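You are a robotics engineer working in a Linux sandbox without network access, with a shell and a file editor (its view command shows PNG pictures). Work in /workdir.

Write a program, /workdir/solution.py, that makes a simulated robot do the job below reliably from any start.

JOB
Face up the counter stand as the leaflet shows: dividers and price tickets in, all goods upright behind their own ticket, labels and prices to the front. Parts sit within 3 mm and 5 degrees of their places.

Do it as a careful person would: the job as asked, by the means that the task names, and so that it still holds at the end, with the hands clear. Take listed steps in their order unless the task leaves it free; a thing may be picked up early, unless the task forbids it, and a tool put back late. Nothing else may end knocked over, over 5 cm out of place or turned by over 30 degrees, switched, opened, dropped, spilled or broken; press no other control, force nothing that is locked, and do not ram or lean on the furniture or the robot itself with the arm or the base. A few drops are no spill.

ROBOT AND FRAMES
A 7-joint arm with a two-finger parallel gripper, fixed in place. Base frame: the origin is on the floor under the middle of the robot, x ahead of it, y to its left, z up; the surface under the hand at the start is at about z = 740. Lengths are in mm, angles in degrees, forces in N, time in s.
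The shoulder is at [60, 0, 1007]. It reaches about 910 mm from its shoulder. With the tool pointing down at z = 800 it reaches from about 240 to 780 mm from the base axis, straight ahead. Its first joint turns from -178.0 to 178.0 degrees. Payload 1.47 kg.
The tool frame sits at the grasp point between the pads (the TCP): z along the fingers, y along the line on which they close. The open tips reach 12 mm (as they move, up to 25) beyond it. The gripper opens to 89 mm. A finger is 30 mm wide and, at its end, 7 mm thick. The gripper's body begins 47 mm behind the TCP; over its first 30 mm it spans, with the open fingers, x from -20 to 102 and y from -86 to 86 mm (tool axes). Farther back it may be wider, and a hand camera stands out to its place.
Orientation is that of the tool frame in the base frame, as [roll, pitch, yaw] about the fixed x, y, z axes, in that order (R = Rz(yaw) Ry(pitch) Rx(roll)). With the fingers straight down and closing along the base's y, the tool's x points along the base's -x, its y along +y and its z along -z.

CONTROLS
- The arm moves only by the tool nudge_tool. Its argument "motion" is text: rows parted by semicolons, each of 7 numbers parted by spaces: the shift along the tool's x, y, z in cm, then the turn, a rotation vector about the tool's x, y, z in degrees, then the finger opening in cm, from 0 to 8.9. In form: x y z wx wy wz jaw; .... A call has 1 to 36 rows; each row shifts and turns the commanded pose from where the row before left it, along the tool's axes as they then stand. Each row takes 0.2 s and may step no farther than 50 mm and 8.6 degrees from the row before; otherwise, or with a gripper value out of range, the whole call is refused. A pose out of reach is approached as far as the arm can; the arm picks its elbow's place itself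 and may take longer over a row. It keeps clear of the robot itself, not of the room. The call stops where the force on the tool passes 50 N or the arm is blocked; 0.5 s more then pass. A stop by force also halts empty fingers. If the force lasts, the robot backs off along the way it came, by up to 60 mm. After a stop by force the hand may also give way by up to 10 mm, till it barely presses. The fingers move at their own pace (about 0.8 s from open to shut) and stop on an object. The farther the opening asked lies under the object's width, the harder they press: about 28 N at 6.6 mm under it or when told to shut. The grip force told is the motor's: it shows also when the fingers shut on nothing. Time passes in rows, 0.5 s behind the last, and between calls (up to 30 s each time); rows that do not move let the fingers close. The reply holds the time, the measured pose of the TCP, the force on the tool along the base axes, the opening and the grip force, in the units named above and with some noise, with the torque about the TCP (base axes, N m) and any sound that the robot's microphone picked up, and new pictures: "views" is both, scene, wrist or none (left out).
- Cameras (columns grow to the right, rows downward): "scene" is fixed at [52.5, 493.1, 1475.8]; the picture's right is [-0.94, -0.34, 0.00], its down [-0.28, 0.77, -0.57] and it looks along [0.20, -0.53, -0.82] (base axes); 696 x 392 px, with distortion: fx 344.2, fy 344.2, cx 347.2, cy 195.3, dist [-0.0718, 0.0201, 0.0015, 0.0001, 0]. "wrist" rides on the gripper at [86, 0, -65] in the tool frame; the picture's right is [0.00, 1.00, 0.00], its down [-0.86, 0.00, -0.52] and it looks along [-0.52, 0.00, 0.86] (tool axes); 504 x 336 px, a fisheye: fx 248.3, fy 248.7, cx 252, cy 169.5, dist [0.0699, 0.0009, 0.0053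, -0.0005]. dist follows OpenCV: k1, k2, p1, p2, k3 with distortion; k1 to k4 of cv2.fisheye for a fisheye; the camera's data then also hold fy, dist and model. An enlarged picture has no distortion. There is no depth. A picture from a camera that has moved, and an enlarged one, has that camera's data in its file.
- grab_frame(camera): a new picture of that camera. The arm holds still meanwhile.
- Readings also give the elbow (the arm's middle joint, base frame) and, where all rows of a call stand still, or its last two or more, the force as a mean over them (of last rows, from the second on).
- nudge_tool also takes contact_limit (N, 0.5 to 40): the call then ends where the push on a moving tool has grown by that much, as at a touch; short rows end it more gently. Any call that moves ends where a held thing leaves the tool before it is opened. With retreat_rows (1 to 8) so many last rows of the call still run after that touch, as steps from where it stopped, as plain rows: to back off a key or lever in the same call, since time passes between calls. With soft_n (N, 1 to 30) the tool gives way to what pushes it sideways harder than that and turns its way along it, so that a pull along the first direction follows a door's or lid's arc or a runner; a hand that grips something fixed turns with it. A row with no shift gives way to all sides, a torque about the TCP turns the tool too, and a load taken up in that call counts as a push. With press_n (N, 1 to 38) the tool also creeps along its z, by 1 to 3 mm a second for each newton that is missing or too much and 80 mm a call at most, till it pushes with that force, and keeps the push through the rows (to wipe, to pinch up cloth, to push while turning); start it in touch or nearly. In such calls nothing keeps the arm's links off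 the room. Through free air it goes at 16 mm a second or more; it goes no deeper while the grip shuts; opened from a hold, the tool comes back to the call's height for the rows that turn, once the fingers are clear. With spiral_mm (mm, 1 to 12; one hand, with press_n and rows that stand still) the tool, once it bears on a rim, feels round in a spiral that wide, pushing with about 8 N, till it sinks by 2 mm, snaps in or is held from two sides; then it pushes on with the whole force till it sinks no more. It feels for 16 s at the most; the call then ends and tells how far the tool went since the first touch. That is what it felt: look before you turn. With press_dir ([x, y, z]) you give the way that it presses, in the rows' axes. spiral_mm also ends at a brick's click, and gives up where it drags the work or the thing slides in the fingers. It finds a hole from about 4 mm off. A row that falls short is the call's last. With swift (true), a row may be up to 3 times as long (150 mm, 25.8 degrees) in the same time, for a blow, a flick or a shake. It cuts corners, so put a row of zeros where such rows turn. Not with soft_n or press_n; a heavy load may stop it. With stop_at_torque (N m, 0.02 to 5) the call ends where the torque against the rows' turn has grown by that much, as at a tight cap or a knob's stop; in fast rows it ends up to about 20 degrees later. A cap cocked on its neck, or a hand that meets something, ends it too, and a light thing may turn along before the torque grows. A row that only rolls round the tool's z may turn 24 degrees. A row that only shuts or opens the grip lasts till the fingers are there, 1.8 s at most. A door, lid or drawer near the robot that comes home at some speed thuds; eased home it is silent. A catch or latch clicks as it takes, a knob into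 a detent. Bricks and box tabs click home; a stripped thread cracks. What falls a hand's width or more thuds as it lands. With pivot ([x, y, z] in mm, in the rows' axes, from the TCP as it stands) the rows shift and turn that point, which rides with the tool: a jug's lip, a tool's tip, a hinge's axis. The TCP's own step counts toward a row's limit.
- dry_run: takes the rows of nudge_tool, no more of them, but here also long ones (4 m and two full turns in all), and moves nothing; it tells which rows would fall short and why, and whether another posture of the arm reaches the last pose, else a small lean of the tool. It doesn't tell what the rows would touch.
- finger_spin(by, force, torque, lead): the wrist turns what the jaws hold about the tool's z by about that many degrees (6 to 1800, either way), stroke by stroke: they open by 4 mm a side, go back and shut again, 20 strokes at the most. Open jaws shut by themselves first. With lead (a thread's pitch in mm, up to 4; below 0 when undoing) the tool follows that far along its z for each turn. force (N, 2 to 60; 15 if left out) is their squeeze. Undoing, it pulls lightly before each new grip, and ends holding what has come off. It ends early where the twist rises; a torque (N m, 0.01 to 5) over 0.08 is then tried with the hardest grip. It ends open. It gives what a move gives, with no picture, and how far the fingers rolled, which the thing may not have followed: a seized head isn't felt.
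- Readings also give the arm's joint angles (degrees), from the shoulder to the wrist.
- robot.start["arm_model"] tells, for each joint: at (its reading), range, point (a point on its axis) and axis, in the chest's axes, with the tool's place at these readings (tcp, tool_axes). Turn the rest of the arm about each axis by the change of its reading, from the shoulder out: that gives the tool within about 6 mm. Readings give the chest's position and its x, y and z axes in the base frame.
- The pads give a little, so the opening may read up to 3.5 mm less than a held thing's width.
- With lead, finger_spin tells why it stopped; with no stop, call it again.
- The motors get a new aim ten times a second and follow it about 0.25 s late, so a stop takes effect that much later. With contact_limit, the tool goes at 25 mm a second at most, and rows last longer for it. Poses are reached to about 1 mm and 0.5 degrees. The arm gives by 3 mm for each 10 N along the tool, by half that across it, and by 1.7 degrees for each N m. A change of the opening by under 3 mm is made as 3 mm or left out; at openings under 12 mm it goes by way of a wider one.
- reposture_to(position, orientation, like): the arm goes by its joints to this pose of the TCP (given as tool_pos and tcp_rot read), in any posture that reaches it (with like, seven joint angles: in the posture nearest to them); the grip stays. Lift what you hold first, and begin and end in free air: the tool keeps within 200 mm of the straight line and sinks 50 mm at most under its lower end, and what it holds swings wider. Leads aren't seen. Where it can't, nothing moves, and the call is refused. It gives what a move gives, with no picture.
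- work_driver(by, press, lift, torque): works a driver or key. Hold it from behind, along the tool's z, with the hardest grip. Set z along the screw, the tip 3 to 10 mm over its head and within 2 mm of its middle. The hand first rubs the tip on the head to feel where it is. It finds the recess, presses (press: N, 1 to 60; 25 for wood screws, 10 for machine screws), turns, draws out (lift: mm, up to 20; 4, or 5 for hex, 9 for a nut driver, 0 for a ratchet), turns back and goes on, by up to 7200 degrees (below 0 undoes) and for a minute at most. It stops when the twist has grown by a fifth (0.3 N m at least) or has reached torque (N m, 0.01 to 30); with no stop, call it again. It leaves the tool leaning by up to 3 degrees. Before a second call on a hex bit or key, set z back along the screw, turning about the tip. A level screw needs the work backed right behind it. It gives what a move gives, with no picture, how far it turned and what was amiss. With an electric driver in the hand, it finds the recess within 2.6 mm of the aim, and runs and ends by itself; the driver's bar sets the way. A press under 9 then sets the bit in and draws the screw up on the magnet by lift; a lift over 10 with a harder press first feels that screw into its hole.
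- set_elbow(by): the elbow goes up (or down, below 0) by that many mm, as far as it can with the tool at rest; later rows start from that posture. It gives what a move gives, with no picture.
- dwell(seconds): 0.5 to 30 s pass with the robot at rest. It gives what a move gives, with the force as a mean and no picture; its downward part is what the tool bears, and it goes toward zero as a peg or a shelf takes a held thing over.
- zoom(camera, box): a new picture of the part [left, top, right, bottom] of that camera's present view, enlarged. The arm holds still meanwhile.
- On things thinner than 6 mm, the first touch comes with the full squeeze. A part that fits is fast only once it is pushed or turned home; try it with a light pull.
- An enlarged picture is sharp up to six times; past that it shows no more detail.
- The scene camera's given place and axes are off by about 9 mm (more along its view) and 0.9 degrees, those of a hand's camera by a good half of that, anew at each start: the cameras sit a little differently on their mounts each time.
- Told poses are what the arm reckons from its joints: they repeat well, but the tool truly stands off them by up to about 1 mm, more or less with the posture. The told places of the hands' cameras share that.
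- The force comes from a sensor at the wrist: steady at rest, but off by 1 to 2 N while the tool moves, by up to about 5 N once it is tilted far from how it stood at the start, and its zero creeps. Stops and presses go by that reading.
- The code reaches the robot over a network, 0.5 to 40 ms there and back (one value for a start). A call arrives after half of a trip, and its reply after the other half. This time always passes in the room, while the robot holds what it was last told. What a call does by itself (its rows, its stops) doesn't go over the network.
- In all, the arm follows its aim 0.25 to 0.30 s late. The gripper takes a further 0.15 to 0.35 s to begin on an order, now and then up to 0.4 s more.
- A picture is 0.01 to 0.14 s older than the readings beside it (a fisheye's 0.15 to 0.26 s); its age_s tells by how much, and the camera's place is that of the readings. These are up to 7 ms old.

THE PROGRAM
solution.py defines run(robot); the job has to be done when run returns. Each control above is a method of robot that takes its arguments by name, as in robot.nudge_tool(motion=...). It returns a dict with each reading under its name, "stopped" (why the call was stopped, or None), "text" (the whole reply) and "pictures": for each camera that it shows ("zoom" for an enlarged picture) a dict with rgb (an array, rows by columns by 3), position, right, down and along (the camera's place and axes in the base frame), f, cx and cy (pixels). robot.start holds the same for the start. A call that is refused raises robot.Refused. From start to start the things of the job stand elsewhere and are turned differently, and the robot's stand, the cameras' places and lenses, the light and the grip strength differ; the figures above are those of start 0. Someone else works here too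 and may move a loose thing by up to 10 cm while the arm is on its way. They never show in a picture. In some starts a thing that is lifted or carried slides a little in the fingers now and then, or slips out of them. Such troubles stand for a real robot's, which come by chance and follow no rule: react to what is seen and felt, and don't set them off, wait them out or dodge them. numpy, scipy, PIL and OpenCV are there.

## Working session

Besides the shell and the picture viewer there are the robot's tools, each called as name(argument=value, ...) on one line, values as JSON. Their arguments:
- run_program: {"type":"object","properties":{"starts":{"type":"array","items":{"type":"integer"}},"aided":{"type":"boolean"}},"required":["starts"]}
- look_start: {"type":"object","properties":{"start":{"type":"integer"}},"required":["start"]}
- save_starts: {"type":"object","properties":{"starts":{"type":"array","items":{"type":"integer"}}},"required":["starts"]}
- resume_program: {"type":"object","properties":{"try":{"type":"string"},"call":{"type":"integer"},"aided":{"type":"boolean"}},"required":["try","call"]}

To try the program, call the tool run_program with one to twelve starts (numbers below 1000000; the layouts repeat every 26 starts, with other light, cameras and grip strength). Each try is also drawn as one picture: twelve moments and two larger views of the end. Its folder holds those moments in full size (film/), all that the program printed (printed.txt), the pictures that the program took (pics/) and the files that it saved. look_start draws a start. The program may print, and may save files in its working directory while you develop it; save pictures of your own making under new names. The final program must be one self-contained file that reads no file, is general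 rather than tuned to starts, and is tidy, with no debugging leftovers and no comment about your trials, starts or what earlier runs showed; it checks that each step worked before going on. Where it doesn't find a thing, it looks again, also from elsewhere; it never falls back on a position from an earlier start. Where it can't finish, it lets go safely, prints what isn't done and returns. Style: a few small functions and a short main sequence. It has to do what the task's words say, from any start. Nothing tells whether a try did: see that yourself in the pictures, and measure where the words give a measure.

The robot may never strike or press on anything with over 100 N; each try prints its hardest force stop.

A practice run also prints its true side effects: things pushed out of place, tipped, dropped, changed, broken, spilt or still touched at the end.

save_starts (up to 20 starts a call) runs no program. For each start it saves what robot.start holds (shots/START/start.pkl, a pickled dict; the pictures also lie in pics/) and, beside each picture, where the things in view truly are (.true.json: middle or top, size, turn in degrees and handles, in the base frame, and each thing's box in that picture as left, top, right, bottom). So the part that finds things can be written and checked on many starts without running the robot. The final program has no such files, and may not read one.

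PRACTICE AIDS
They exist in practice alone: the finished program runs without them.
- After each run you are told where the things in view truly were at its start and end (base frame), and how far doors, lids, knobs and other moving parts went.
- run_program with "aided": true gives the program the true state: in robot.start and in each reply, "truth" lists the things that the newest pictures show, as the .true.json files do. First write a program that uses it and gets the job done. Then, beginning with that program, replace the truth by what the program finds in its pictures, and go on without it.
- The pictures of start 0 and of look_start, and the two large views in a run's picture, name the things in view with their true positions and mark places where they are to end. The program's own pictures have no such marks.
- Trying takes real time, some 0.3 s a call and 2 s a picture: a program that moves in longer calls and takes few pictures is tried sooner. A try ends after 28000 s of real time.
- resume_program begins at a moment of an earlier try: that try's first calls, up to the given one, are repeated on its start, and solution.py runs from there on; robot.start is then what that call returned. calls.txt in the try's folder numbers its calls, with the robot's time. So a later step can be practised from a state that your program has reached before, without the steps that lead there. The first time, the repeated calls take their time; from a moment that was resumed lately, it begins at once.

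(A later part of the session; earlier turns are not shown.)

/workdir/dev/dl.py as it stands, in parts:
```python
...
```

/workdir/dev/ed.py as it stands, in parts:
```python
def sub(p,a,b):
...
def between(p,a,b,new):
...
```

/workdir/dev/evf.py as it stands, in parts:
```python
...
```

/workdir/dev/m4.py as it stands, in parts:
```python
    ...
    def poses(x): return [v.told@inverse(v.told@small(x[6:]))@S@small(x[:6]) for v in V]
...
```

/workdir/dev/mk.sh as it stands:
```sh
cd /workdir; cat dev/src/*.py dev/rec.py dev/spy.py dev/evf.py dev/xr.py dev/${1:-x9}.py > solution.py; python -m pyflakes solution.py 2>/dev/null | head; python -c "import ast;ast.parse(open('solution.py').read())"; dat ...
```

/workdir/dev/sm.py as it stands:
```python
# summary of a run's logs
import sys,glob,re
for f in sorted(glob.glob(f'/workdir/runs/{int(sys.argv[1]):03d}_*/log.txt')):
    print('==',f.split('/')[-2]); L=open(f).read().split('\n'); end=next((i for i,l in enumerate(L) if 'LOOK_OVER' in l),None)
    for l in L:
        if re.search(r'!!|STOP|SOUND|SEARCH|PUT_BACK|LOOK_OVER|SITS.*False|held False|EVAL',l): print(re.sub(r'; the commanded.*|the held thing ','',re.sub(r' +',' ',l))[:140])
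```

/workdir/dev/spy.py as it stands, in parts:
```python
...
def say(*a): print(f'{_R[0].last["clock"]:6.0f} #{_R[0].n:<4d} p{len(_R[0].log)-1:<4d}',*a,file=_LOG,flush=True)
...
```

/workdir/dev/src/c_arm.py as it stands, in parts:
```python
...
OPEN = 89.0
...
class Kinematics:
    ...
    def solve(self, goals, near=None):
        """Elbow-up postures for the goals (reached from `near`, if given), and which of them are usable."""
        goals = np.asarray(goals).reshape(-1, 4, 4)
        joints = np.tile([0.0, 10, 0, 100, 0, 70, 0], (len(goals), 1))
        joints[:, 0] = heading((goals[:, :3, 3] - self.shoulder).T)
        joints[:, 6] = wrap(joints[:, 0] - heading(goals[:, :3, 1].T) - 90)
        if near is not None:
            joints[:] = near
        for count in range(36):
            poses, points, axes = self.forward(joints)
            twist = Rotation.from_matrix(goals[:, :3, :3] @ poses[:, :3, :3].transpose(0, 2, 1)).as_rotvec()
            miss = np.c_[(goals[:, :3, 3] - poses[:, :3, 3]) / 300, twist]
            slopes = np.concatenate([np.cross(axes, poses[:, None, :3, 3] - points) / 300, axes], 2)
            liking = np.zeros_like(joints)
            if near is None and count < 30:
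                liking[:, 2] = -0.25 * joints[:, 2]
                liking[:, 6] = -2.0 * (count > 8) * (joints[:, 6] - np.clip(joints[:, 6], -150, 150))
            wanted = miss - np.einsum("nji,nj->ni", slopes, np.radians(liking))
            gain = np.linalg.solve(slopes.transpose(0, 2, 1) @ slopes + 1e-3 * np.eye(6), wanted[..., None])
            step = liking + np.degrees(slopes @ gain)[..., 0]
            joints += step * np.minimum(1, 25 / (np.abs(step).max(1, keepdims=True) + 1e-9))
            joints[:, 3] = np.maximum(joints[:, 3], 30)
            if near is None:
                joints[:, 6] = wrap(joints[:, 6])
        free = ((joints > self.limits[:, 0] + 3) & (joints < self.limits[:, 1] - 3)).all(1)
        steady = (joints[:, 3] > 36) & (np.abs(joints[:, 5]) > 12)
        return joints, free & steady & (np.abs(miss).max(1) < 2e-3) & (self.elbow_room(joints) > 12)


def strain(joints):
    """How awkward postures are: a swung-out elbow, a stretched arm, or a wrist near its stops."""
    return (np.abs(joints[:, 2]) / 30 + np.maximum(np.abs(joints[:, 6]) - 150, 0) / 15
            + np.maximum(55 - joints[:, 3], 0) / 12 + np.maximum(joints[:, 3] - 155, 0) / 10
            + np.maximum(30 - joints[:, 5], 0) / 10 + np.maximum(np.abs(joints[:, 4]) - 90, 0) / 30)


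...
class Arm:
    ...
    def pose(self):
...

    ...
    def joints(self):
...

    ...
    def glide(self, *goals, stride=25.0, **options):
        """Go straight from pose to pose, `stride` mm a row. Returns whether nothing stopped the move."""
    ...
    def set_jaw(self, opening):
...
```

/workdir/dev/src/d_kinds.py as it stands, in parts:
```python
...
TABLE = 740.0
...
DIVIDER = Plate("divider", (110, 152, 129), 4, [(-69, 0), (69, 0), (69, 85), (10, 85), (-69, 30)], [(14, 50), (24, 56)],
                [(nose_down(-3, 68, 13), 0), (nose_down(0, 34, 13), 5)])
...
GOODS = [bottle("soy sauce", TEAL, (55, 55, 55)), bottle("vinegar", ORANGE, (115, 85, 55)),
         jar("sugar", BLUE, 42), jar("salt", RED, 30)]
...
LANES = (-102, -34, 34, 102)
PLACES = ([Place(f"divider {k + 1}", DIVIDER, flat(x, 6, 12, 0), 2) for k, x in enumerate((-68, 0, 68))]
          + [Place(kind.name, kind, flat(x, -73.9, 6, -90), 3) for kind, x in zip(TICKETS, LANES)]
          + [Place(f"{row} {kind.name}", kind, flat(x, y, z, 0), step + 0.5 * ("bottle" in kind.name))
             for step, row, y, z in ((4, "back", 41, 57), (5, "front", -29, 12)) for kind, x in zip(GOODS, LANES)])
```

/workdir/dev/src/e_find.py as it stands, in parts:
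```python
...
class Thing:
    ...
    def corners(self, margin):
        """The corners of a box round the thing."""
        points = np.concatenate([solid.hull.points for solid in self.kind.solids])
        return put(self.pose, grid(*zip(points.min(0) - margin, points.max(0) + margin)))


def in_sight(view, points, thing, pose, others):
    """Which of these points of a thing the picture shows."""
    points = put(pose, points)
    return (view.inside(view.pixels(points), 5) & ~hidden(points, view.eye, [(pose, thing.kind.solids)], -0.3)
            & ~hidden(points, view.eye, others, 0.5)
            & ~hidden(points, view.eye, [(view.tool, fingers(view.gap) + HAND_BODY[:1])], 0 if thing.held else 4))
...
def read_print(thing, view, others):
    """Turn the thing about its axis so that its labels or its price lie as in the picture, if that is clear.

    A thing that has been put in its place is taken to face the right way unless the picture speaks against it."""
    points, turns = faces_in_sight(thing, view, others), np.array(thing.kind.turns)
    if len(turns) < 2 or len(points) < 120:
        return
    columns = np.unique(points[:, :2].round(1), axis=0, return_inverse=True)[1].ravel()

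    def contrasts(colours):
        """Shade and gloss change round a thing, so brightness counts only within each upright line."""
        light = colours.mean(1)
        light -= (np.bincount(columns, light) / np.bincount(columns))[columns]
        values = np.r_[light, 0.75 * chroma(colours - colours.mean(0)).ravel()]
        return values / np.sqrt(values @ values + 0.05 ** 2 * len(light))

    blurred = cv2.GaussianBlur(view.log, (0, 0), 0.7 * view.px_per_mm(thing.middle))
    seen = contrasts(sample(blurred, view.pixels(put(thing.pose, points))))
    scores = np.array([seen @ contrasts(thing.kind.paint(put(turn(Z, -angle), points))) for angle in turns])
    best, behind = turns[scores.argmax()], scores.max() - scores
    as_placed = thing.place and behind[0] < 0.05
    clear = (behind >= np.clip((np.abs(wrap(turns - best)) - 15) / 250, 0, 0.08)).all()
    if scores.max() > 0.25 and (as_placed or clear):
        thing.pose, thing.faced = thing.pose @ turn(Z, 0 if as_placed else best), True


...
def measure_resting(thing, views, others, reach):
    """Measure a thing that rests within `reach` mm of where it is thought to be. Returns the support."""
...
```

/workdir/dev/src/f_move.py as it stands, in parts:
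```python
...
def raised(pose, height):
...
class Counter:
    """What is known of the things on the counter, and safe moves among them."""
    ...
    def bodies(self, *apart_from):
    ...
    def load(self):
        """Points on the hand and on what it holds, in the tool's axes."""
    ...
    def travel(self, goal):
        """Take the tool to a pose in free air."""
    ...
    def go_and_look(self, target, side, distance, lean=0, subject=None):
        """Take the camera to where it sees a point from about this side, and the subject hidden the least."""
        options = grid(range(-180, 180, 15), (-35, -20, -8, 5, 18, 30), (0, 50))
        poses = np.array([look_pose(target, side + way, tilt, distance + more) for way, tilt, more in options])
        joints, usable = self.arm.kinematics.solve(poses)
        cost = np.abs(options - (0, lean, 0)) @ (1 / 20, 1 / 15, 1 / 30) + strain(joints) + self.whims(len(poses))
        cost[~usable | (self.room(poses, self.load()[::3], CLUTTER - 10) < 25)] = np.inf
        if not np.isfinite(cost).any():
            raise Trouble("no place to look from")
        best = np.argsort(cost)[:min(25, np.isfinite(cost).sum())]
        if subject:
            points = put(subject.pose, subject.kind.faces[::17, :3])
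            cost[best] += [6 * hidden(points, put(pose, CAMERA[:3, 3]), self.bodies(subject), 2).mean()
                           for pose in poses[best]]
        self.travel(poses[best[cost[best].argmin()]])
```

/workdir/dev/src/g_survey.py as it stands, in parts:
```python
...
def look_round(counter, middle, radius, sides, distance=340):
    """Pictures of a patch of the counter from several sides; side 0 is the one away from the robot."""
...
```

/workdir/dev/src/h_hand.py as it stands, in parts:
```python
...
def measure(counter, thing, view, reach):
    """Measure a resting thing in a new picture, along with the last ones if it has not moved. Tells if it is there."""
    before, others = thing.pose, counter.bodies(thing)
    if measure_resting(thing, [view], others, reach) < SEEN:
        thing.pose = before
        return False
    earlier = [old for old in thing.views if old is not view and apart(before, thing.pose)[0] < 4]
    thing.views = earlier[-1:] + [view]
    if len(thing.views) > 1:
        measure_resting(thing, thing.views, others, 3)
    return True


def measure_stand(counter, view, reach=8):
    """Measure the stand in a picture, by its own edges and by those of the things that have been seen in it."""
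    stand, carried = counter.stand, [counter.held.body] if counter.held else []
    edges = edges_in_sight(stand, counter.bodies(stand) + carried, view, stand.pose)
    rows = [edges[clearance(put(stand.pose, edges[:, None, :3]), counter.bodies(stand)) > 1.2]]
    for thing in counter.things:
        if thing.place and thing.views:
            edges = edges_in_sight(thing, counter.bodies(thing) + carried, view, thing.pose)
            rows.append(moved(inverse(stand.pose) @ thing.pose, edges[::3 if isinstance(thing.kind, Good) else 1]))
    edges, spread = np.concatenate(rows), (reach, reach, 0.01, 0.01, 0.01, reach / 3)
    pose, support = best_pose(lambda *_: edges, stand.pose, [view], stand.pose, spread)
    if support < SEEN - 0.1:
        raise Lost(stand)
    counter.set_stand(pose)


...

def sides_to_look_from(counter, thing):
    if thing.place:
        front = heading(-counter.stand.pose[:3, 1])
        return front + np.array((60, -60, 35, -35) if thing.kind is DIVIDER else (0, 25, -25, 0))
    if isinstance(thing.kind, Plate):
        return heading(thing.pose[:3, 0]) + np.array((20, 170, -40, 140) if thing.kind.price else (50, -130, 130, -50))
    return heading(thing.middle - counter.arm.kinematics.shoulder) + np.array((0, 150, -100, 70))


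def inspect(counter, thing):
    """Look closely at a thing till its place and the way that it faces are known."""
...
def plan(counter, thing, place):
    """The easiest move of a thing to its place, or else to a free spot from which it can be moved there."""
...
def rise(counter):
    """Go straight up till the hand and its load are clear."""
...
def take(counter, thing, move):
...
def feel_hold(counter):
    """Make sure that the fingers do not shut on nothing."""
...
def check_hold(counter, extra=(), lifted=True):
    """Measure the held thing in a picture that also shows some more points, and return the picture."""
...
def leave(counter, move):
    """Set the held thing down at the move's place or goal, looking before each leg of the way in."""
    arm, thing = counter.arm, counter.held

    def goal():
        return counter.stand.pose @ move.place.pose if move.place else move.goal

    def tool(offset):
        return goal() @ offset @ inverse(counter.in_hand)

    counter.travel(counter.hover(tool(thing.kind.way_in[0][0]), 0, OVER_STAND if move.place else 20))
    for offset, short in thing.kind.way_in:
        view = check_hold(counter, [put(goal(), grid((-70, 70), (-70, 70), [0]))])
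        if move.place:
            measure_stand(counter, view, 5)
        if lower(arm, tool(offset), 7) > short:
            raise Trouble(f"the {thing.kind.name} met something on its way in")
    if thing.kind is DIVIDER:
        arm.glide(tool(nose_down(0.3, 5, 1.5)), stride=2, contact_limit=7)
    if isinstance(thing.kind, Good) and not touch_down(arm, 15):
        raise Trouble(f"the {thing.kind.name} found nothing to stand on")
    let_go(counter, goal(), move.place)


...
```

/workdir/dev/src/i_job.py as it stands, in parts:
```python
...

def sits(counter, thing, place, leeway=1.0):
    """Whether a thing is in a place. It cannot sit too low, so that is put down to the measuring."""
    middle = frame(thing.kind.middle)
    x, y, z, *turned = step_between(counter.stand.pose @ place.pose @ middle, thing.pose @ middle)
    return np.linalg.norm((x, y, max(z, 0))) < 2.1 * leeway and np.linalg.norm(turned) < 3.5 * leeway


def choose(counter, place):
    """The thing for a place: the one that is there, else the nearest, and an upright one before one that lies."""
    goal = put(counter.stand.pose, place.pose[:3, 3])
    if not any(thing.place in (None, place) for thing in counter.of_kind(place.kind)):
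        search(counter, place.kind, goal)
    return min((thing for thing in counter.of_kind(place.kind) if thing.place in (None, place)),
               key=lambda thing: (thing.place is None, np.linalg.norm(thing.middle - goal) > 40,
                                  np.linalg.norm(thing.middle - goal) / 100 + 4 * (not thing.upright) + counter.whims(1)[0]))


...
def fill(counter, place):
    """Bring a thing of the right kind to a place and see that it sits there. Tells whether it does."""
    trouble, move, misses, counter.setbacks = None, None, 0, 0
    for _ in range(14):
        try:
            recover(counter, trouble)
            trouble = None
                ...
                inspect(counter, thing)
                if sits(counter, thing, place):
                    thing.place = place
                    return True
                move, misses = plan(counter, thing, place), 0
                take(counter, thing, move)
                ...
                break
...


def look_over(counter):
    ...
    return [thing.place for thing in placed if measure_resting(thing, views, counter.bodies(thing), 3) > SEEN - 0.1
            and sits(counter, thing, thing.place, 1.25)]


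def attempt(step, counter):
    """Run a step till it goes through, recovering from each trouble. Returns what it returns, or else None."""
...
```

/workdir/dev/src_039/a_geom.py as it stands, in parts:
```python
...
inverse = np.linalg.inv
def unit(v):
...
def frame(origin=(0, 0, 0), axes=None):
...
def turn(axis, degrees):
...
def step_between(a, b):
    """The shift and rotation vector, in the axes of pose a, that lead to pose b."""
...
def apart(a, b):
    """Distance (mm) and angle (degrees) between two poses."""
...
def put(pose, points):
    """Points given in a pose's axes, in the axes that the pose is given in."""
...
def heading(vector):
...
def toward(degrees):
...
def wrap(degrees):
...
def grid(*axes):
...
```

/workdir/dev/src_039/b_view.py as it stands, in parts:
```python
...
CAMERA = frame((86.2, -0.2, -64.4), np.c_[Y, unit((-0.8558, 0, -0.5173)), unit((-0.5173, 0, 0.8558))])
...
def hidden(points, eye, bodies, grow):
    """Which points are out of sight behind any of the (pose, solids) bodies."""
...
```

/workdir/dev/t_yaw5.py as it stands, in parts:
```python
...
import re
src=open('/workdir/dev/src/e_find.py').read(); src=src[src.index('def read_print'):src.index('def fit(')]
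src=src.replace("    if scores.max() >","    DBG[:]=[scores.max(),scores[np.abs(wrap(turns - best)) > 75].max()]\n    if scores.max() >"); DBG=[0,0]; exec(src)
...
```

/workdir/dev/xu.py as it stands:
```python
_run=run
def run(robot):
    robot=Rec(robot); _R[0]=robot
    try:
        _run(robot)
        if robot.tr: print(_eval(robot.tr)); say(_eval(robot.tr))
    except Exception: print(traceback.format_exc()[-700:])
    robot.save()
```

```bash
cd /workdir/dev; grep -E "jar|bottle" /tmp/o3 | sort -k5 -n | head -14; python - <<'E'
from ed import *
between('src/h_hand.py','''    earlier = [old for old in thing.views if old is not view and apart''','''def measure_stand''','''    earlier = [old for old in thing.views if old is not view and apart(before, thing.pose)[0] < 8]
    thing.views = earlier[-1:] + [view]
    if len(thing.views) > 1:
        thing.pose = before
        measure_resting(thing, thing.views, others, 4)
    return True


''')
sub('src/h_hand.py','''        front = heading(-counter.stand.pose[:3, 1])
        return front + np.array((60, -60, 35, -35) if thing.kind is DIVIDER else (0, 25, -25, 0))
''','''        front = heading(-counter.stand.pose[:3, 1])
        nearer = np.copysign(1, wrap(bearing + 180 - front))
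        return front + nearer * np.array((60, -60, 35, -35) if thing.kind is DIVIDER else (0, 25, -25, 0))
''')
sub('src/h_hand.py','''def sides_to_look_from(counter, thing):
''','''def sides_to_look_from(counter, thing):
    bearing = heading(thing.middle - counter.arm.kinematics.shoulder)
''')
sub('src/h_hand.py','''    return heading(thing.middle - counter.arm.kinematics.shoulder) + np.array((0, 150, -100, 70))''','''    return bearing + np.array((0, 150, -100, 70))''')
sub('src/h_hand.py','''    for offset, short in thing.kind.way_in:
        view = check_hold(counter, [put(goal(), grid((-70, 70), (-70, 70), [0]))])
        if move.place:
            measure_stand(counter, view, 5)
''','''    for leg, (offset, short) in enumerate(thing.kind.way_in):
        view = check_hold(counter, [put(goal(), grid((-70, 70), (-70, 70), [0]))])
        if move.place:
            with contextlib.suppress(Lost if leg else ()):
                measure_stand(counter, view, 5)
''')
between('src/f_move.py','''        best = np.argsort(cost)[:min(25''','''        self.travel(poses[best''','''        best = np.argsort(cost)[:min(60, np.isfinite(cost).sum())]
        if subject:
            cost[best] -= [14 * subject.shown(put(pose, CAMERA[:3, 3]), self.bodies(subject)) for pose in poses[best]]
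''')
sub('src/e_find.py','''        return put(self.pose, grid(*zip(points.min(0) - margin, points.max(0) + margin)))
''','''        return put(self.pose, grid(*zip(points.min(0) - margin, points.max(0) + margin)))

    def shown(self, eye, others):
        """The share of its faces that an eye sees squarely enough, past other bodies."""
        faces = self.kind.faces[::17]
        facing = (unit(put(inverse(self.pose), eye) - faces[:, :3]) * faces[:, 3:]).sum(1) > 0.3
        return np.mean(facing & ~hidden(put(self.pose, faces[:, :3]), eye, others, 2))
''')
sub('src/e_find.py','len(points) < 120:','len(points) < (120 if thing.place else 0.17 * len(thing.kind.faces)):')
sub('src/d_kinds.py','((4, "back", 41, 57), (5, "front", -29, 12)) for kind, x in zip(GOODS, LANES)])','((4, "back", 41, 57.5), (5, "front", -29, 12.5))\n             for kind, x in zip(GOODS, LANES)])')
sub('src/c_arm.py','steady = (joints[:, 3] > 36)','steady = (joints[:, 3] > 32)')
sub('src/c_arm.py','''            + np.maximum(55 - joints[:, 3], 0) / 12 + np.maximum(joints[:, 3] - 155, 0) / 10
''','''            + np.where(joints[:, 3] > 36, np.maximum(55 - joints[:, 3], 0) / 12, np.inf)
            + np.maximum(joints[:, 3] - 155, 0) / 10
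''')
sub('src/i_job.py','''    trouble, move, misses, counter.setbacks = None, None, 0, 0
''','''    trouble, move, misses, counter.setbacks, leeway = None, None, 0, 0, 2.1
''')
sub('src/i_job.py','''                if sits(counter, thing, place):
                    thing.place = place
                    return True
''','''                if sits(counter, thing, place, leeway):
                    thing.place = place
                    return True
                leeway = min(leeway + 0.2 * bool(thing.place), 2.5)
''')
between('src/i_job.py','def sits(','def choose','''def sits(counter, thing, place, leeway):
    """Whether a thing is within so many mm of a place. It cannot sit too low, so that is put down to the measuring."""
    middle = frame(thing.kind.middle)
    x, y, z, *turned = step_between(counter.stand.pose @ place.pose @ middle, thing.pose @ middle)
    return np.linalg.norm((x, y, max(z, 0))) < leeway and np.linalg.norm(turned) < leeway * 5 / 3


''')
sub('src/i_job.py','thing.place, 1.25)]','thing.place, 2.7)]')
E
```

```text
69 106 sugar_jar 0 124 0.86 1 1 15
73 193 sugar_jar 0 159 0.4 1 6 15
73 164 soy_sauce_bottle 0 195 0.67 0 145 15
113 89 sugar_jar 0 204 0.84 1 0 15
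73 155 salt_jar 0 218 0.27 0 46 15
73 237 vinegar_bottle 0 243 0.5 0 60 15
73 85 salt_jar 0 244 0.27 0 46 15
113 84 sugar_jar 0 268 0.8 1 -1 16
73 94 soy_sauce_bottle 0 272 0.55 0 148 15
113 138 sugar_jar 0 288 0.43 0 -162 16
73 164 vinegar_bottle 0 303 0.54 0 56 15
113 104 soy_sauce_bottle 0 308 0.57 0 177 16
113 153 soy_sauce_bottle 0 317 0.34 0 -113 16
73 72 sugar_jar 0 319 0.76 1 -1 16
```

```bash
cd /workdir/dev; cat > xa.py <<'E'
def _run(robot):
    counter=Counter(robot); attempt(survey,counter); arm=counter.arm
    rng=np.random.default_rng(int(abs(counter.stand.pose[0,3])*1000))
    todo=list(counter.things[1:])
    for place in PLACES:
        T=[t for t in todo if t.kind is place.kind and t.upright]
        if not T: continue
        thing=T[0]; todo.remove(thing)
        try:
            inspect(counter,thing); move=plan(counter,thing,place); take(counter,thing,move)
            h=rng.uniform(60,175); low=thing.corners(0)[:,2].min()-TABLE; side=rng.uniform(10,70)*(rng.random()<0.35)
            if side: h=175
            g=raised(arm.pose,max(h-low,1)); arm.glide(g,stride=12)
            if side: arm.glide(frame(side*toward(heading(counter.stand.middle-thing.middle)))@g@turn(Z,rng.uniform(-15,15)))
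            feel_hold(counter); at=thing.middle; arm.set_jaw(arm.gap+4); thing.held=False; thing.pose=thing.taken_from[0]
            arm.set_jaw(OPEN); rise(counter)
            look_round(counter,at*(1,1,0)+(TABLE+30)*Z,190,(0,130,-130))
            t=min((t for t in robot.tr if all(x in t['name'] for x in thing.kind.name.split())),key=lambda t:np.linalg.norm((at-t['centre'])[:2]),default=None)
            robot.log[-1]['drop']=dict(kind=thing.kind.name,at=at,h=h,side=side,things=[(x.kind.name,x.pose) for x in counter.things if x is not thing],was=thing.pose)
            say('DROP',thing.kind.name,'h',round(h),'side',round(side),t and (np.subtract(t['centre'],thing.middle).round(),t['centre'][2],'tilt',t['tilt']))
        except Trouble as t:
            say('skip',t); arm.set_jaw(OPEN); thing.held=False; rise(counter)
E
cat xu.py >> xa.py; sh mk.sh xa
```

```text
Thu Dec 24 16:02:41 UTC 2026
```

run_program(starts=[1,4,7,12], aided=true)

```text
start 1: the program ran to its end; ended at 1216 s after 733 calls; force stops 0; side effects: none; picture: runs/043_start1/film.png
truly, at the start (base frame, mm): counter stand middle [340.0, 484.0, 802.0], turned -53.0 degrees; lane divider middle [123.0, 368.0, 787.0], turned 47.0 degrees; lane divider middle [148.0, 394.0, 787.0], turned 47.0 degrees; lane divider middle [173.0, 420.0, 787.0], turned 47.0 degrees; soy sauce price ticket middle [308.0, 284.0, 764.0], turned -43.0 degrees; small soy sauce bottle middle [14.0, 580.0, 767.0], turned 45.0 degrees; small soy sauce bottle middle [527.0, 209.0, 819.0], turned 125.0 degrees; vinegar price ticket middle [213.0, 291.0, 764.0], turned -43.0 degrees; small vinegar bottle middle [81.0, 654.0, 819.0], turned -120.0 degrees; small vinegar bottle middle [453.0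, 141.0, 767.0], turned -135.0 degrees; sugar price ticket middle [267.0, 240.0, 764.0], turned -43.0 degrees; small sugar jar middle [126.0, 590.0, 795.0], turned 91.0 degrees; small sugar jar middle [467.0, 268.0, 795.0], turned 175.0 degrees; salt price ticket middle [254.0, 335.0, 764.0], turned -43.0 degrees; small salt jar middle [22.0, 713.0, 795.0], turned 85.0 degrees; small salt jar middle [586.0, 149.0, 795.0], turned -100.0 degrees
truly, at the end (base frame, mm): counter stand middle [340.0, 484.0, 802.0], turned -53.0 degrees; lane divider middle [385.0, 432.0, 794.0], turned -53.0 degrees; lane divider middle [345.0, 488.0, 794.0], turned -54.0 degrees; lane divider middle [304.0, 542.0, 794.0], turned -54.0 degrees; soy sauce price ticket middle [221.0, 522.0, 765.0], turned -54.0 degrees; small soy sauce bottle middle [256.0, 549.0, 827.0], turned -55.0 degrees; small soy sauce bottle middle [313.0, 590.0, 872.0], turned -52.0 degrees; vinegar price ticket middle [261.0, 468.0, 765.0], turned -54.0 degrees; small vinegar bottle middle [353.0, 536.0, 872.0], turned -54.0 degrees; small vinegar bottle middle [297.0, 493.0, 827.0], turned -52.0 degrees; sugar price ticket middle [301.0, 413.0, 765.0], turned -53.0 degrees; small sugar jar middle [338.0, 440.0, 803.0], turned -53.0 degrees; small sugar jar middle [394.0, 481.0, 848.0], turned -53.0 degrees; salt price ticket middle [341.0, 358.0, 765.0], turned -54.0 degrees; small salt jar middle [378.0, 385.0, 803.0], turned -54.0 degrees; small salt jar middle [435.0, 426.0, 848.0], turned -52.0 degrees
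The stand is faced up.
EVAL worst 1.4 mm 1.5 deg;

start 4: the program ran to its end; ended at 1256 s after 780 calls; force stops 0; side effects: none; picture: runs/043_start4/film.png
truly, at the start (base frame, mm): counter stand middle [531.0, 214.0, 802.0], turned -91.0 degrees; lane divider middle [288.0, 320.0, 787.0], turned 1.0 degrees; lane divider middle [324.0, 321.0, 787.0], turned 1.0 degrees; lane divider middle [360.0, 322.0, 787.0], turned 1.0 degrees; soy sauce price ticket middle [358.0, 130.0, 764.0], turned -89.0 degrees; small soy sauce bottle middle [370.0, 550.0, 767.0], turned 0.0 degrees; small soy sauce bottle middle [470.0, -75.0, 819.0], turned 80.0 degrees; vinegar price ticket middle [297.0, 202.0, 764.0], turned -89.0 degrees; small vinegar bottle middle [470.0, 555.0, 819.0], turned -165.0 degrees; small vinegar bottle middle [370.0, -70.0, 767.0], turned -180.0 degrees; sugar price ticket middle [299.0, 128.0, 764.0], turned -89.0 degrees; small sugar jar middle [470.0, 471.0, 795.0], turned -30.0 degrees; small sugar jar middle [470.0, 9.0, 795.0], turned 130.0 degrees; salt price ticket middle [357.0, 204.0, 764.0], turned -89.0 degrees; small salt jar middle [470.0, 639.0, 795.0], turned 40.0 degrees; small salt jar middle [469.0, -177.0, 795.0], turned -166.0 degrees
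truly, at the end (base frame, mm): counter stand middle [531.0, 214.0, 802.0], turned -91.0 degrees; lane divider middle [535.0, 146.0, 794.0], turned -91.0 degrees; lane divider middle [537.0, 214.0, 794.0], turned -91.0 degrees; lane divider middle [537.0, 282.0, 794.0], turned -91.0 degrees; soy sauce price ticket middle [459.0, 316.0, 765.0], turned -91.0 degrees; small soy sauce bottle middle [504.0, 316.0, 827.0], turned -92.0 degrees; small soy sauce bottle middle [574.0, 315.0, 872.0], turned -91.0 degrees; vinegar price ticket middle [458.0, 249.0, 765.0], turned -90.0 degrees; small vinegar bottle middle [573.0, 247.0, 872.0], turned -91.0 degrees; small vinegar bottle middle [502.0, 249.0, 827.0], turned -89.0 degrees; sugar price ticket middle [457.0, 181.0, 765.0], turned -91.0 degrees; small sugar jar middle [500.0, 180.0, 803.0], turned -92.0 degrees; small sugar jar middle [570.0, 179.0, 848.0], turned -90.0 degrees; salt price ticket middle [456.0, 113.0, 765.0], turned -91.0 degrees; small salt jar middle [500.0, 112.0, 803.0], turned -91.0 degrees; small salt jar middle [571.0, 111.0, 848.0], turned -90.0 degrees
The stand is faced up.
EVAL worst 1.5 mm 1.9 deg;

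start 7: the program ran to its end; ended at 1264 s after 757 calls; force stops 0; side effects: none; picture: runs/043_start7/film.png
truly, at the start (base frame, mm): counter stand middle [384.0, 428.0, 802.0], turned -32.0 degrees; lane divider middle [162.0, 325.0, 787.0], turned 45.0 degrees; lane divider middle [187.0, 350.0, 787.0], turned 45.0 degrees; lane divider middle [213.0, 375.0, 787.0], turned 45.0 degrees; soy sauce price ticket middle [344.0, 235.0, 764.0], turned -45.0 degrees; small soy sauce bottle middle [50.0, 544.0, 767.0], turned 45.0 degrees; small soy sauce bottle middle [562.0, 173.0, 819.0], turned 125.0 degrees; vinegar price ticket middle [250.0, 245.0, 764.0], turned -45.0 degrees; small vinegar bottle middle [117.0, 619.0, 819.0], turned -120.0 degrees; small vinegar bottle middle [488.0, 106.0, 767.0], turned -135.0 degrees; sugar price ticket middle [302.0, 193.0, 764.0], turned -45.0 degrees; small sugar jar middle [176.0, 559.0, 795.0], turned 15.0 degrees; small sugar jar middle [503.0, 233.0, 795.0], turned 175.0 degrees; salt price ticket middle [292.0, 288.0, 764.0], turned -45.0 degrees; small salt jar middle [57.0, 678.0, 795.0], turned 85.0 degrees; small salt jar middle [636.0, 103.0, 795.0], turned 37.0 degrees
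truly, at the end (base frame, mm): counter stand middle [384.0, 428.0, 802.0], turned -32.0 degrees; lane divider middle [329.0, 469.0, 794.0], turned -32.0 degrees; lane divider middle [386.0, 434.0, 794.0], turned -32.0 degrees; lane divider middle [445.0, 397.0, 794.0], turned -31.0 degrees; soy sauce price ticket middle [258.0, 420.0, 765.0], turned -31.0 degrees; small soy sauce bottle middle [283.0, 459.0, 827.0], turned -32.0 degrees; small soy sauce bottle middle [319.0, 517.0, 872.0], turned -30.0 degrees; vinegar price ticket middle [316.0, 384.0, 765.0], turned -32.0 degrees; small vinegar bottle middle [378.0, 481.0, 872.0], turned -31.0 degrees; small vinegar bottle middle [339.0, 422.0, 827.0], turned -31.0 degrees; sugar price ticket middle [374.0, 348.0, 765.0], turned -32.0 degrees; small sugar jar middle [397.0, 386.0, 803.0], turned -31.0 degrees; small sugar jar middle [434.0, 446.0, 848.0], turned -31.0 degrees; salt price ticket middle [432.0, 311.0, 765.0], turned -32.0 degrees; small salt jar middle [456.0, 349.0, 803.0], turned -30.0 degrees; small salt jar middle [492.0, 410.0, 848.0], turned -30.0 degrees
The stand is faced up.
EVAL worst 1.8 mm 2.0 deg;

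start 12: the program ran to its end; ended at 1277 s after 798 calls; force stops 0; side effects: none; picture: runs/043_start12/film.png
truly, at the start (base frame, mm): counter stand middle [385.0, 504.0, 802.0], turned -28.0 degrees; lane divider middle [162.0, 395.0, 787.0], turned 45.0 degrees; lane divider middle [187.0, 421.0, 787.0], turned 45.0 degrees; lane divider middle [213.0, 446.0, 787.0], turned 45.0 degrees; soy sauce price ticket middle [344.0, 306.0, 764.0], turned -45.0 degrees; small soy sauce bottle middle [50.0, 615.0, 767.0], turned 45.0 degrees; small soy sauce bottle middle [566.0, 240.0, 819.0], turned 124.0 degrees; vinegar price ticket middle [250.0, 316.0, 764.0], turned -45.0 degrees; small vinegar bottle middle [117.0, 689.0, 819.0], turned -120.0 degrees; small vinegar bottle middle [490.0, 175.0, 767.0], turned -136.0 degrees; sugar price ticket middle [302.0, 264.0, 764.0], turned -45.0 degrees; small sugar jar middle [176.0, 630.0, 795.0], turned 15.0 degrees; small sugar jar middle [508.0, 301.0, 795.0], turned 174.0 degrees; salt price ticket middle [292.0, 359.0, 764.0], turned -45.0 degrees; small salt jar middle [57.0, 749.0, 795.0], turned 85.0 degrees; small salt jar middle [612.0, 163.0, 795.0], turned -76.0 degrees
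truly, at the end (base frame, mm): counter stand middle [422.0, 543.0, 802.0], turned -27.0 degrees; lane divider middle [364.0, 579.0, 794.0], turned -27.0 degrees; lane divider middle [425.0, 548.0, 794.0], turned -27.0 degrees; lane divider middle [486.0, 517.0, 794.0], turned -27.0 degrees; soy sauce price ticket middle [297.0, 524.0, 765.0], turned -27.0 degrees; small soy sauce bottle middle [318.0, 564.0, 827.0], turned -29.0 degrees; small soy sauce bottle middle [350.0, 627.0, 872.0], turned -26.0 degrees; vinegar price ticket middle [359.0, 493.0, 765.0], turned -27.0 degrees; small vinegar bottle middle [411.0, 595.0, 872.0], turned -27.0 degrees; small vinegar bottle middle [380.0, 533.0, 827.0], turned -26.0 degrees; sugar price ticket middle [419.0, 462.0, 765.0], turned -28.0 degrees; small sugar jar middle [440.0, 503.0, 803.0], turned -26.0 degrees; small sugar jar middle [471.0, 564.0, 848.0], turned -26.0 degrees; salt price ticket middle [479.0, 431.0, 765.0], turned -28.0 degrees; small salt jar middle [500.0, 471.0, 803.0], turned -28.0 degrees; small salt jar middle [532.0, 533.0, 848.0], turned -27.0 degrees
divider 3: the stand is not where it was
back vinegar bottle: the vinegar bottle slipped out
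The stand is faced up.
EVAL worst 1.6 mm 1.9 deg;
```

```bash
cd /workdir/dev; sed -i '1s/def _run/def run/' xa.py; python sm.py 43 | cut -c1-120; sh mk.sh xa
```

```text
== 043_start1
 1216 #733 p150 LOOK_OVER []
 1216 #733 p150 EVAL worst 1.4 mm 1.5 deg; 
== 043_start12
 130 #72 p18 !! measure_stand the stand is not where it was 0.12
 130 #72 p18 !! leave the stand is not where it was 0.12
 140 #79 p19 !! measure_stand the stand is not where it was 0.22
 171 #99 p23 SEARCH_STAND None
 790 #503 p104 STOP nudge_tool stopped in row 3: left the tool
 792 #504 p104 !! take the vinegar bottle slipped out 0.88
 1278 #797 p160 LOOK_OVER []
 1278 #797 p160 EVAL worst 1.6 mm 1.9 deg; 
== 043_start4
 1230 #762 p153 SITS divider 2 False [ 0. 2.1 3.4 1.1 -0.7 -0.1]
 1230 #762 p153 LOOK_OVER ['divider 2']
 1256 #780 p157 LOOK_OVER []
 1256 #780 p157 EVAL worst 1.5 mm 1.9 deg; 
== 043_start7
 553 #344 p78 SITS back salt jar False [-1.1 2.4 0. -0. -0. 0.3]
 940 #574 p126 SITS front sugar jar False [ 1.5 -1.7 0. 0. 0. 0.1]
 1264 #757 p163 LOOK_OVER []
 1264 #757 p163 EVAL worst 1.8 mm 2.0 deg; 
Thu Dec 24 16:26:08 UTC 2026
```

run_program(starts=[1,4,7,12], aided=true)

```text
start 1: the program ran to its end; ended at 705 s after 442 calls; force stops 0; side effects: fu divider0 is still touched; fu sugar0 was dropped, not set down; fu sugar1 was dropped, not set down; fu soy1 was dropped, not set down; fu salt0 was dropped, not set down; fu vinegar0 was dropped, not set down; picture: runs/044_start1/film.png
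truly, at the start (base frame, mm): counter stand middle [340.0, 484.0, 802.0], turned -53.0 degrees; lane divider middle [123.0, 368.0, 787.0], turned 47.0 degrees; lane divider middle [148.0, 394.0, 787.0], turned 47.0 degrees; lane divider middle [173.0, 420.0, 787.0], turned 47.0 degrees; soy sauce price ticket middle [308.0, 284.0, 764.0], turned -43.0 degrees; small soy sauce bottle middle [14.0, 580.0, 767.0], turned 45.0 degrees; small soy sauce bottle middle [527.0, 209.0, 819.0], turned 125.0 degrees; vinegar price ticket middle [213.0, 291.0, 764.0], turned -43.0 degrees; small vinegar bottle middle [81.0, 654.0, 819.0], turned -120.0 degrees; small vinegar bottle middle [453.0, 141.0, 767.0], turned -135.0 degrees; sugar price ticket middle [267.0, 240.0, 764.0], turned -43.0 degrees; small sugar jar middle [126.0, 590.0, 795.0], turned 91.0 degrees; small sugar jar middle [467.0, 268.0, 795.0], turned 175.0 degrees; salt price ticket middle [254.0, 335.0, 764.0], turned -43.0 degrees; small salt jar middle [22.0, 713.0, 795.0], turned 85.0 degrees; small salt jar middle [586.0, 149.0, 795.0], turned -100.0 degrees
truly, at the end (base frame, mm): counter stand middle [340.0, 484.0, 802.0], turned -53.0 degrees; lane divider middle [191.0, 210.0, 742.0], turned -129.0 degrees; lane divider middle [149.0, 396.0, 787.0], turned 48.0 degrees; lane divider middle [172.0, 423.0, 787.0], turned 48.0 degrees; soy sauce price ticket middle [315.0, 293.0, 764.0], turned -42.0 degrees; small soy sauce bottle middle [14.0, 580.0, 767.0], turned 45.0 degrees; small soy sauce bottle middle [556.0, 175.0, 767.0], turned -128.0 degrees; vinegar price ticket middle [219.0, 298.0, 764.0], turned -42.0 degrees; small vinegar bottle middle [82.0, 657.0, 819.0], turned -128.0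 degrees; small vinegar bottle middle [453.0, 141.0, 767.0], turned -135.0 degrees; sugar price ticket middle [272.0, 243.0, 764.0], turned -42.0 degrees; small sugar jar middle [138.0, 603.0, 769.0], turned 46.0 degrees; small sugar jar middle [468.0, 268.0, 795.0], turned 176.0 degrees; salt price ticket middle [260.0, 342.0, 764.0], turned -42.0 degrees; small salt jar middle [39.0, 700.0, 795.0], turned 96.0 degrees; small salt jar middle [566.0, 109.0, 795.0], turned -88.0 degrees
EVAL worst 348.0 mm 130.5 deg; divider 1 178.3/102, divider 2 184.6/102, divider 3 213.6/102, soy sauce ticket 248.0/12, vinegar ticket 174.4/12, sugar ticket 172.1/12, salt ticket 82.8/12, back soy sauce bottle 316.4/98, back vinegar bottle 301.4/74, back sugar jar 232.0/130, back salt jar 348.0/34, front soy sauce bottle 251.3/98, front vinegar bottle 269.4/74, front sugar jar 216.0/130, front salt jar 334.2/34

start 4: the program ran to its end; ended at 798 s after 502 calls; force stops 0; side effects: fu sugar0 was dropped, not set down; fu salt1 was dropped, not set down; fu vinegar0 was dropped, not set down; fu soy1 was dropped, not set down; fu sugar1 was dropped, not set down; fu salt0 was dropped, not set down; picture: runs/044_start4/film.png
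truly, at the start (base frame, mm): counter stand middle [531.0, 214.0, 802.0], turned -91.0 degrees; lane divider middle [288.0, 320.0, 787.0], turned 1.0 degrees; lane divider middle [324.0, 321.0, 787.0], turned 1.0 degrees; lane divider middle [360.0, 322.0, 787.0], turned 1.0 degrees; soy sauce price ticket middle [358.0, 130.0, 764.0], turned -89.0 degrees; small soy sauce bottle middle [370.0, 550.0, 767.0], turned 0.0 degrees; small soy sauce bottle middle [470.0, -75.0, 819.0], turned 80.0 degrees; vinegar price ticket middle [297.0, 202.0, 764.0], turned -89.0 degrees; small vinegar bottle middle [470.0, 555.0, 819.0], turned -165.0 degrees; small vinegar bottle middle [370.0, -70.0, 767.0], turned -180.0 degrees; sugar price ticket middle [299.0, 128.0, 764.0], turned -89.0 degrees; small sugar jar middle [470.0, 471.0, 795.0], turned -30.0 degrees; small sugar jar middle [470.0, 9.0, 795.0], turned 130.0 degrees; salt price ticket middle [357.0, 204.0, 764.0], turned -89.0 degrees; small salt jar middle [470.0, 639.0, 795.0], turned 40.0 degrees; small salt jar middle [469.0, -177.0, 795.0], turned -166.0 degrees
truly, at the end (base frame, mm): counter stand middle [531.0, 214.0, 802.0], turned -91.0 degrees; lane divider middle [288.0, 320.0, 787.0], turned 2.0 degrees; lane divider middle [324.0, 322.0, 787.0], turned 2.0 degrees; lane divider middle [360.0, 322.0, 787.0], turned 2.0 degrees; soy sauce price ticket middle [362.0, 130.0, 764.0], turned -89.0 degrees; small soy sauce bottle middle [367.0, 549.0, 767.0], turned -6.0 degrees; small soy sauce bottle middle [470.0, -75.0, 819.0], turned 82.0 degrees; vinegar price ticket middle [297.0, 202.0, 764.0], turned -88.0 degrees; small vinegar bottle middle [420.0, 500.0, 782.0], turned 133.0 degrees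; small vinegar bottle middle [370.0, -70.0, 767.0], turned -180.0 degrees; sugar price ticket middle [299.0, 128.0, 764.0], turned -89.0 degrees; small sugar jar middle [474.0, 461.0, 795.0], turned -29.0 degrees; small sugar jar middle [475.0, 26.0, 795.0], turned 121.0 degrees; salt price ticket middle [418.0, 207.0, 759.0], turned -95.0 degrees; small salt jar middle [479.0, 599.0, 795.0], turned 39.0 degrees; small salt jar middle [471.0, -176.0, 795.0], turned -164.0 degrees
EVAL worst 330.1 mm 147.5 deg; divider 1 183.4/94, divider 2 207.6/94, divider 3 248.6/94, soy sauce ticket 211.8/12, vinegar ticket 168.0/4, sugar ticket 166.2/2, salt ticket 100.1/4, back soy sauce bottle 330.1/90, back vinegar bottle 309.1/136, back sugar jar 188.3/148, back salt jar 308.0/72, front soy sauce bottle 276.6/90, front vinegar bottle 268.4/136, front sugar jar 157.2/148, front salt jar 290.3/72

start 7: the program ran to its end; ended at 743 s after 452 calls; force stops 0; side effects: fu salt0 was dropped, not set down; fu sugar1 was dropped, not set down; fu salt1 was dropped, not set down; picture: runs/044_start7/film.png
truly, at the start (base frame, mm): counter stand middle [384.0, 428.0, 802.0], turned -32.0 degrees; lane divider middle [162.0, 325.0, 787.0], turned 45.0 degrees; lane divider middle [187.0, 350.0, 787.0], turned 45.0 degrees; lane divider middle [213.0, 375.0, 787.0], turned 45.0 degrees; soy sauce price ticket middle [344.0, 235.0, 764.0], turned -45.0 degrees; small soy sauce bottle middle [50.0, 544.0, 767.0], turned 45.0 degrees; small soy sauce bottle middle [562.0, 173.0, 819.0], turned 125.0 degrees; vinegar price ticket middle [250.0, 245.0, 764.0], turned -45.0 degrees; small vinegar bottle middle [117.0, 619.0, 819.0], turned -120.0 degrees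; small vinegar bottle middle [488.0, 106.0, 767.0], turned -135.0 degrees; sugar price ticket middle [302.0, 193.0, 764.0], turned -45.0 degrees; small sugar jar middle [176.0, 559.0, 795.0], turned 15.0 degrees; small sugar jar middle [503.0, 233.0, 795.0], turned 175.0 degrees; salt price ticket middle [292.0, 288.0, 764.0], turned -45.0 degrees; small salt jar middle [57.0, 678.0, 795.0], turned 85.0 degrees; small salt jar middle [636.0, 103.0, 795.0], turned 37.0 degrees
truly, at the end (base frame, mm): counter stand middle [384.0, 428.0, 802.0], turned -32.0 degrees; lane divider middle [161.0, 323.0, 788.0], turned 45.0 degrees; lane divider middle [192.0, 343.0, 787.0], turned 45.0 degrees; lane divider middle [214.0, 377.0, 788.0], turned 45.0 degrees; small soy sauce bottle middle [49.0, 544.0, 767.0], turned 45.0 degrees; small soy sauce bottle middle [562.0, 173.0, 819.0], turned 128.0 degrees; small vinegar bottle middle [202.0, 658.0, 768.0], turned -46.0 degrees; small sugar jar middle [175.0, 559.0, 795.0], turned 14.0 degrees; small sugar jar middle [503.0, 232.0, 795.0], turned 175.0 degrees; small salt jar middle [57.0, 678.0, 795.0], turned 88.0 degrees; small salt jar middle [603.0, 146.0, 795.0], turned 45.0 degrees; grey goods tray middle [81.0, 583.0, 746.0], turned -45.0 degrees; leaflet middle [312.0, 850.0, 873.0], turned -52.0 degrees; slotted block middle [240.0, 297.0, 750.0], turned -45.0 degrees
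EVAL worst 291.9 mm 152.5 deg; divider 1 148.5/78, divider 2 182.2/78, divider 3 231.5/78, soy sauce ticket 204.3/12, vinegar ticket 137.5/26, sugar ticket 153.1/90, salt ticket 121.3/90, back soy sauce bottle 291.9/90, back vinegar bottle 270.1/101, back sugar jar 229.3/152, back salt jar 289.2/78, front soy sauce bottle 255.8/90, front vinegar bottle 279.7/101, front sugar jar 186.5/152, front salt jar 251.5/78

start 12: the program ran to its end; ended at 794 s after 500 calls; force stops 0; side effects: fu salt1 was dropped, not set down; fu salt0 was dropped, not set down; fu sugar0 was dropped, not set down; picture: runs/044_start12/film.png
truly, at the start (base frame, mm): counter stand middle [385.0, 504.0, 802.0], turned -28.0 degrees; lane divider middle [162.0, 395.0, 787.0], turned 45.0 degrees; lane divider middle [187.0, 421.0, 787.0], turned 45.0 degrees; lane divider middle [213.0, 446.0, 787.0], turned 45.0 degrees; soy sauce price ticket middle [344.0, 306.0, 764.0], turned -45.0 degrees; small soy sauce bottle middle [50.0, 615.0, 767.0], turned 45.0 degrees; small soy sauce bottle middle [566.0, 240.0, 819.0], turned 124.0 degrees; vinegar price ticket middle [250.0, 316.0, 764.0], turned -45.0 degrees; small vinegar bottle middle [117.0, 689.0, 819.0], turned -120.0 degrees; small vinegar bottle middle [490.0, 175.0, 767.0], turned -136.0 degrees; sugar price ticket middle [302.0, 264.0, 764.0], turned -45.0 degrees; small sugar jar middle [176.0, 630.0, 795.0], turned 15.0 degrees; small sugar jar middle [508.0, 301.0, 795.0], turned 174.0 degrees; salt price ticket middle [292.0, 359.0, 764.0], turned -45.0 degrees; small salt jar middle [57.0, 749.0, 795.0], turned 85.0 degrees; small salt jar middle [612.0, 163.0, 795.0], turned -76.0 degrees
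truly, at the end (base frame, mm): counter stand middle [385.0, 504.0, 802.0], turned -28.0 degrees; lane divider middle [163.0, 394.0, 787.0], turned 45.0 degrees; lane divider middle [254.0, 429.0, 778.0], turned 38.0 degrees; lane divider middle [211.0, 445.0, 788.0], turned 45.0 degrees; soy sauce price ticket middle [366.0, 381.0, 741.0], turned -31.0 degrees; small soy sauce bottle middle [50.0, 615.0, 767.0], turned 45.0 degrees; small soy sauce bottle middle [567.0, 241.0, 819.0], turned 127.0 degrees; vinegar price ticket middle [264.0, 352.0, 760.0], turned -52.0 degrees; small vinegar bottle middle [118.0, 690.0, 819.0], turned -123.0 degrees; small vinegar bottle middle [490.0, 175.0, 767.0], turned -136.0 degrees; sugar price ticket middle [300.0, 260.0, 769.0], turned -48.0 degrees; small sugar jar middle [176.0, 631.0, 795.0], turned 19.0 degrees; small sugar jar middle [495.0, 302.0, 795.0], turned 175.0 degrees; salt price ticket middle [294.0, 350.0, 770.0], turned -48.0 degrees; small salt jar middle [61.0, 778.0, 774.0], turned -145.0 degrees; grey goods tray middle [81.0, 654.0, 746.0], turned -45.0 degrees
EVAL worst 403.3 mm 156.5 deg; divider 1 135.9/66, divider 2 157.0/66, divider 3 200.1/66, soy sauce ticket 152.3/90, vinegar ticket 117.5/89, sugar ticket 181.3/20, salt ticket 151.0/20, back soy sauce bottle 286.2/90, back vinegar bottle 294.3/94, back sugar jar 236.0/156, back salt jar 403.3/90, front soy sauce bottle 254.8/90, front vinegar bottle 296.7/94, front sugar jar 186.0/156, front salt jar 345.4/90
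```

```bash
cd /workdir/runs; for d in 044_*; do echo $d; grep -E "DROP|skip|SOUND" $d/log.txt | sed 's/  */ /g; s/array//' | cut -d' ' -f4- | cut -c1-110; done; cd ../dev; python - <<'E'
from dl import *
seen={}
for s in (1,4,7,12):
    L=load(44,s)
    for p in L:
        for t in p['truth'] or []:
            if not any(w in t['name'] for w in ('jar','bottle','ticket','divider','stand')): seen[t['name']]=t
for t in seen.values(): print(t)
E
```

```text
044_start1
p20 DROP divider h 155 side 0 (([-0., -1., 2.]), 787.0, 'tilt', 0)
p27 DROP divider h 123 side 0 (([ 0., -2., 2.]), 787.0, 'tilt', 0)
p31 SOUND heard: thud
p34 DROP divider h 175 side 27 (([25., 24., 2.]), 787.0, 'tilt', 0)
p41 DROP soy sauce ticket h 79 side 0 (([-2., -0., 0.]), 764.0, 'tilt', 0)
p49 DROP vinegar ticket h 79 side 0 (([-3., -0., 0.]), 764.0, 'tilt', 0)
p57 DROP sugar ticket h 93 side 0 (([-1., -3., 0.]), 764.0, 'tilt', 12)
p59 skip the salt ticket is not where it was
p63 SOUND heard: thud
p66 DROP soy sauce bottle h 175 side 66 (([ 28., -34., -51.]), 767.0, 'tilt', 90)
p70 SOUND heard: thud
p73 DROP vinegar bottle h 160 side 0 (([-0., 1., 1.]), 819.0, 'tilt', 0)
p77 SOUND heard: thud
p80 DROP sugar jar h 105 side 0 (([1., 1., 1.]), 795.0, 'tilt', 0)
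p82 skip the salt jar is not where it was
p86 SOUND heard: thud
p89 DROP sugar jar h 175 side 51 (([ 11., 13., -25.]), 769.0, 'tilt', 90)
p94 SOUND heard: thud
p97 DROP salt jar h 175 side 22 (([ 17., -14., 1.]), 795.0, 'tilt', 0)
044_start12
p20 DROP divider h 175 side 67 (([68., 6., -7.]), 778.0, 'tilt', 28)
p23 skip the divider is not seen under the hand
p27 SOUND heard: thud
p30 DROP divider h 106 side 0 (([ 2., -3., 2.]), 787.0, 'tilt', 0)
p34 SOUND heard: thud
p37 DROP soy sauce ticket h 175 side 58 (([ 20., 75., -23.]), 741.0, 'tilt', 90)
p42 SOUND heard: thud
p45 DROP vinegar ticket h 175 side 56 (([13., 35., -4.]), 760.0, 'tilt', 89)
p53 DROP sugar ticket h 171 side 0 (([-4., -4., 5.]), 769.0, 'tilt', 18)
p58 SOUND heard: thud
p61 DROP salt ticket h 170 side 0 (([ 1., -9., 6.]), 770.0, 'tilt', 19)
p68 DROP soy sauce bottle h 92 side 0 (([-0., 1., 1.]), 819.0, 'tilt', 0)
p75 DROP vinegar bottle h 63 side 0 (([ 0., -0., 0.]), 819.0, 'tilt', 0)
p82 DROP sugar jar h 65 side 0 (([-14., 1., -0.]), 795.0, 'tilt', 0)
p86 SOUND heard: thud
p89 DROP salt jar h 146 side 0 (([-51., -63., -23.]), 773.0, 'tilt', 90)
p94 SOUND heard: thud
p97 DROP sugar jar h 171 side 0 (([-1., 0., -0.]), 795.0, 'tilt', 0)
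p103 SOUND heard: thud
p106 DROP salt jar h 175 side 56 (([ 3., 29., -21.]), 774.0, 'tilt', 84)
044_start4
p20 DROP divider h 66 side 0 (([ 0., -2., 2.]), 787.0, 'tilt', 0)
p24 SOUND heard: thud
p27 DROP divider h 153 side 0 (([ 0., -1., 2.]), 787.0, 'tilt', 0)
p34 DROP divider h 132 side 0 (([ 1., -2., 2.]), 787.0, 'tilt', 0)
p38 SOUND heard: thud
p41 DROP soy sauce ticket h 149 side 0 (([ 3., 1., -0.]), 764.0, 'tilt', 12)
p49 DROP vinegar ticket h 65 side 0 (([ 1., -0., -0.]), 764.0, 'tilt', 0)
p54 SOUND heard: thud
p57 DROP sugar ticket h 141 side 0 (([ 1., -0., -0.]), 764.0, 'tilt', 0)
p61 SOUND heard: thud
p64 DROP salt ticket h 175 side 61 (([61., 4., -5.]), 759.0, 'tilt', 0)
p68 SOUND heard: thud
p71 DROP soy sauce bottle h 121 side 0 (([ 0., -0., 0.]), 819.0, 'tilt', 0)
p75 SOUND heard: thud
p78 DROP vinegar bottle h 175 side 36 (([-49., -56., -37.]), 782.0, 'tilt', 77)
p82 SOUND heard: thud
p85 DROP sugar jar h 118 side 0 (([ 5., -9., 0.]), 795.0, 'tilt', 0)
p90 SOUND heard: thud
p93 DROP salt jar h 125 side 0 (([2., 1., 0.]), 795.0, 'tilt', 0)
p97 SOUND heard: thud
p100 DROP sugar jar h 175 side 18 (([ 5., 17., -0.]), 795.0, 'tilt', 0)
p104 SOUND heard: thud
p107 DROP salt jar h 175 side 41 (([ 10., -40., -0.]), 795.0, 'tilt', 0)
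044_start7
p17 SOUND heard: thud
p20 DROP divider h 175 side 22 (([21., 7., 18.]), 803.0, 'tilt', 0)
p22 skip the fingers met something at the divider
p24 skip the divider is not seen under the hand
p31 DROP soy sauce ticket h 78 side 0 (([ 0., -0., 0.]), 764.0, 'tilt', 0)
p36 SOUND heard: thud
p39 DROP vinegar ticket h 175 side 17 (([10., 14., 12.]), 775.0, 'tilt', 0)
p44 SOUND heard: thud
p47 DROP sugar ticket h 175 side 38 (([ 3., 18., -6.]), 757.0, 'tilt', 90)
p51 SOUND heard: thud
p54 DROP salt ticket h 175 side 67 (([ 22., 42., -23.]), 741.0, 'tilt', 90)
p61 DROP soy sauce bottle h 73 side 0 (([ 0., -0., 2.]), 819.0, 'tilt', 0)
p65 SOUND heard: thud
p68 DROP vinegar bottle h 95 side 0 (([ 86., 39., -49.]), 768.0, 'tilt', 101)
p73 SOUND heard: thud
p76 DROP sugar jar h 82 side 0 (([-1., 0., 1.]), 795.0, 'tilt', 0)
p80 SOUND heard: thud
p83 DROP salt jar h 175 side 56 (([-32., 44., 1.]), 795.0, 'tilt', 0)
p87 SOUND heard: thud
p90 DROP sugar jar h 136 side 0 (([ 1., -1., 1.]), 795.0, 'tilt', 0)
p94 SOUND heard: thud
p97 DROP salt jar h 105 side 0 (([0., 0., 2.]), 795.0, 'tilt', 0)
```

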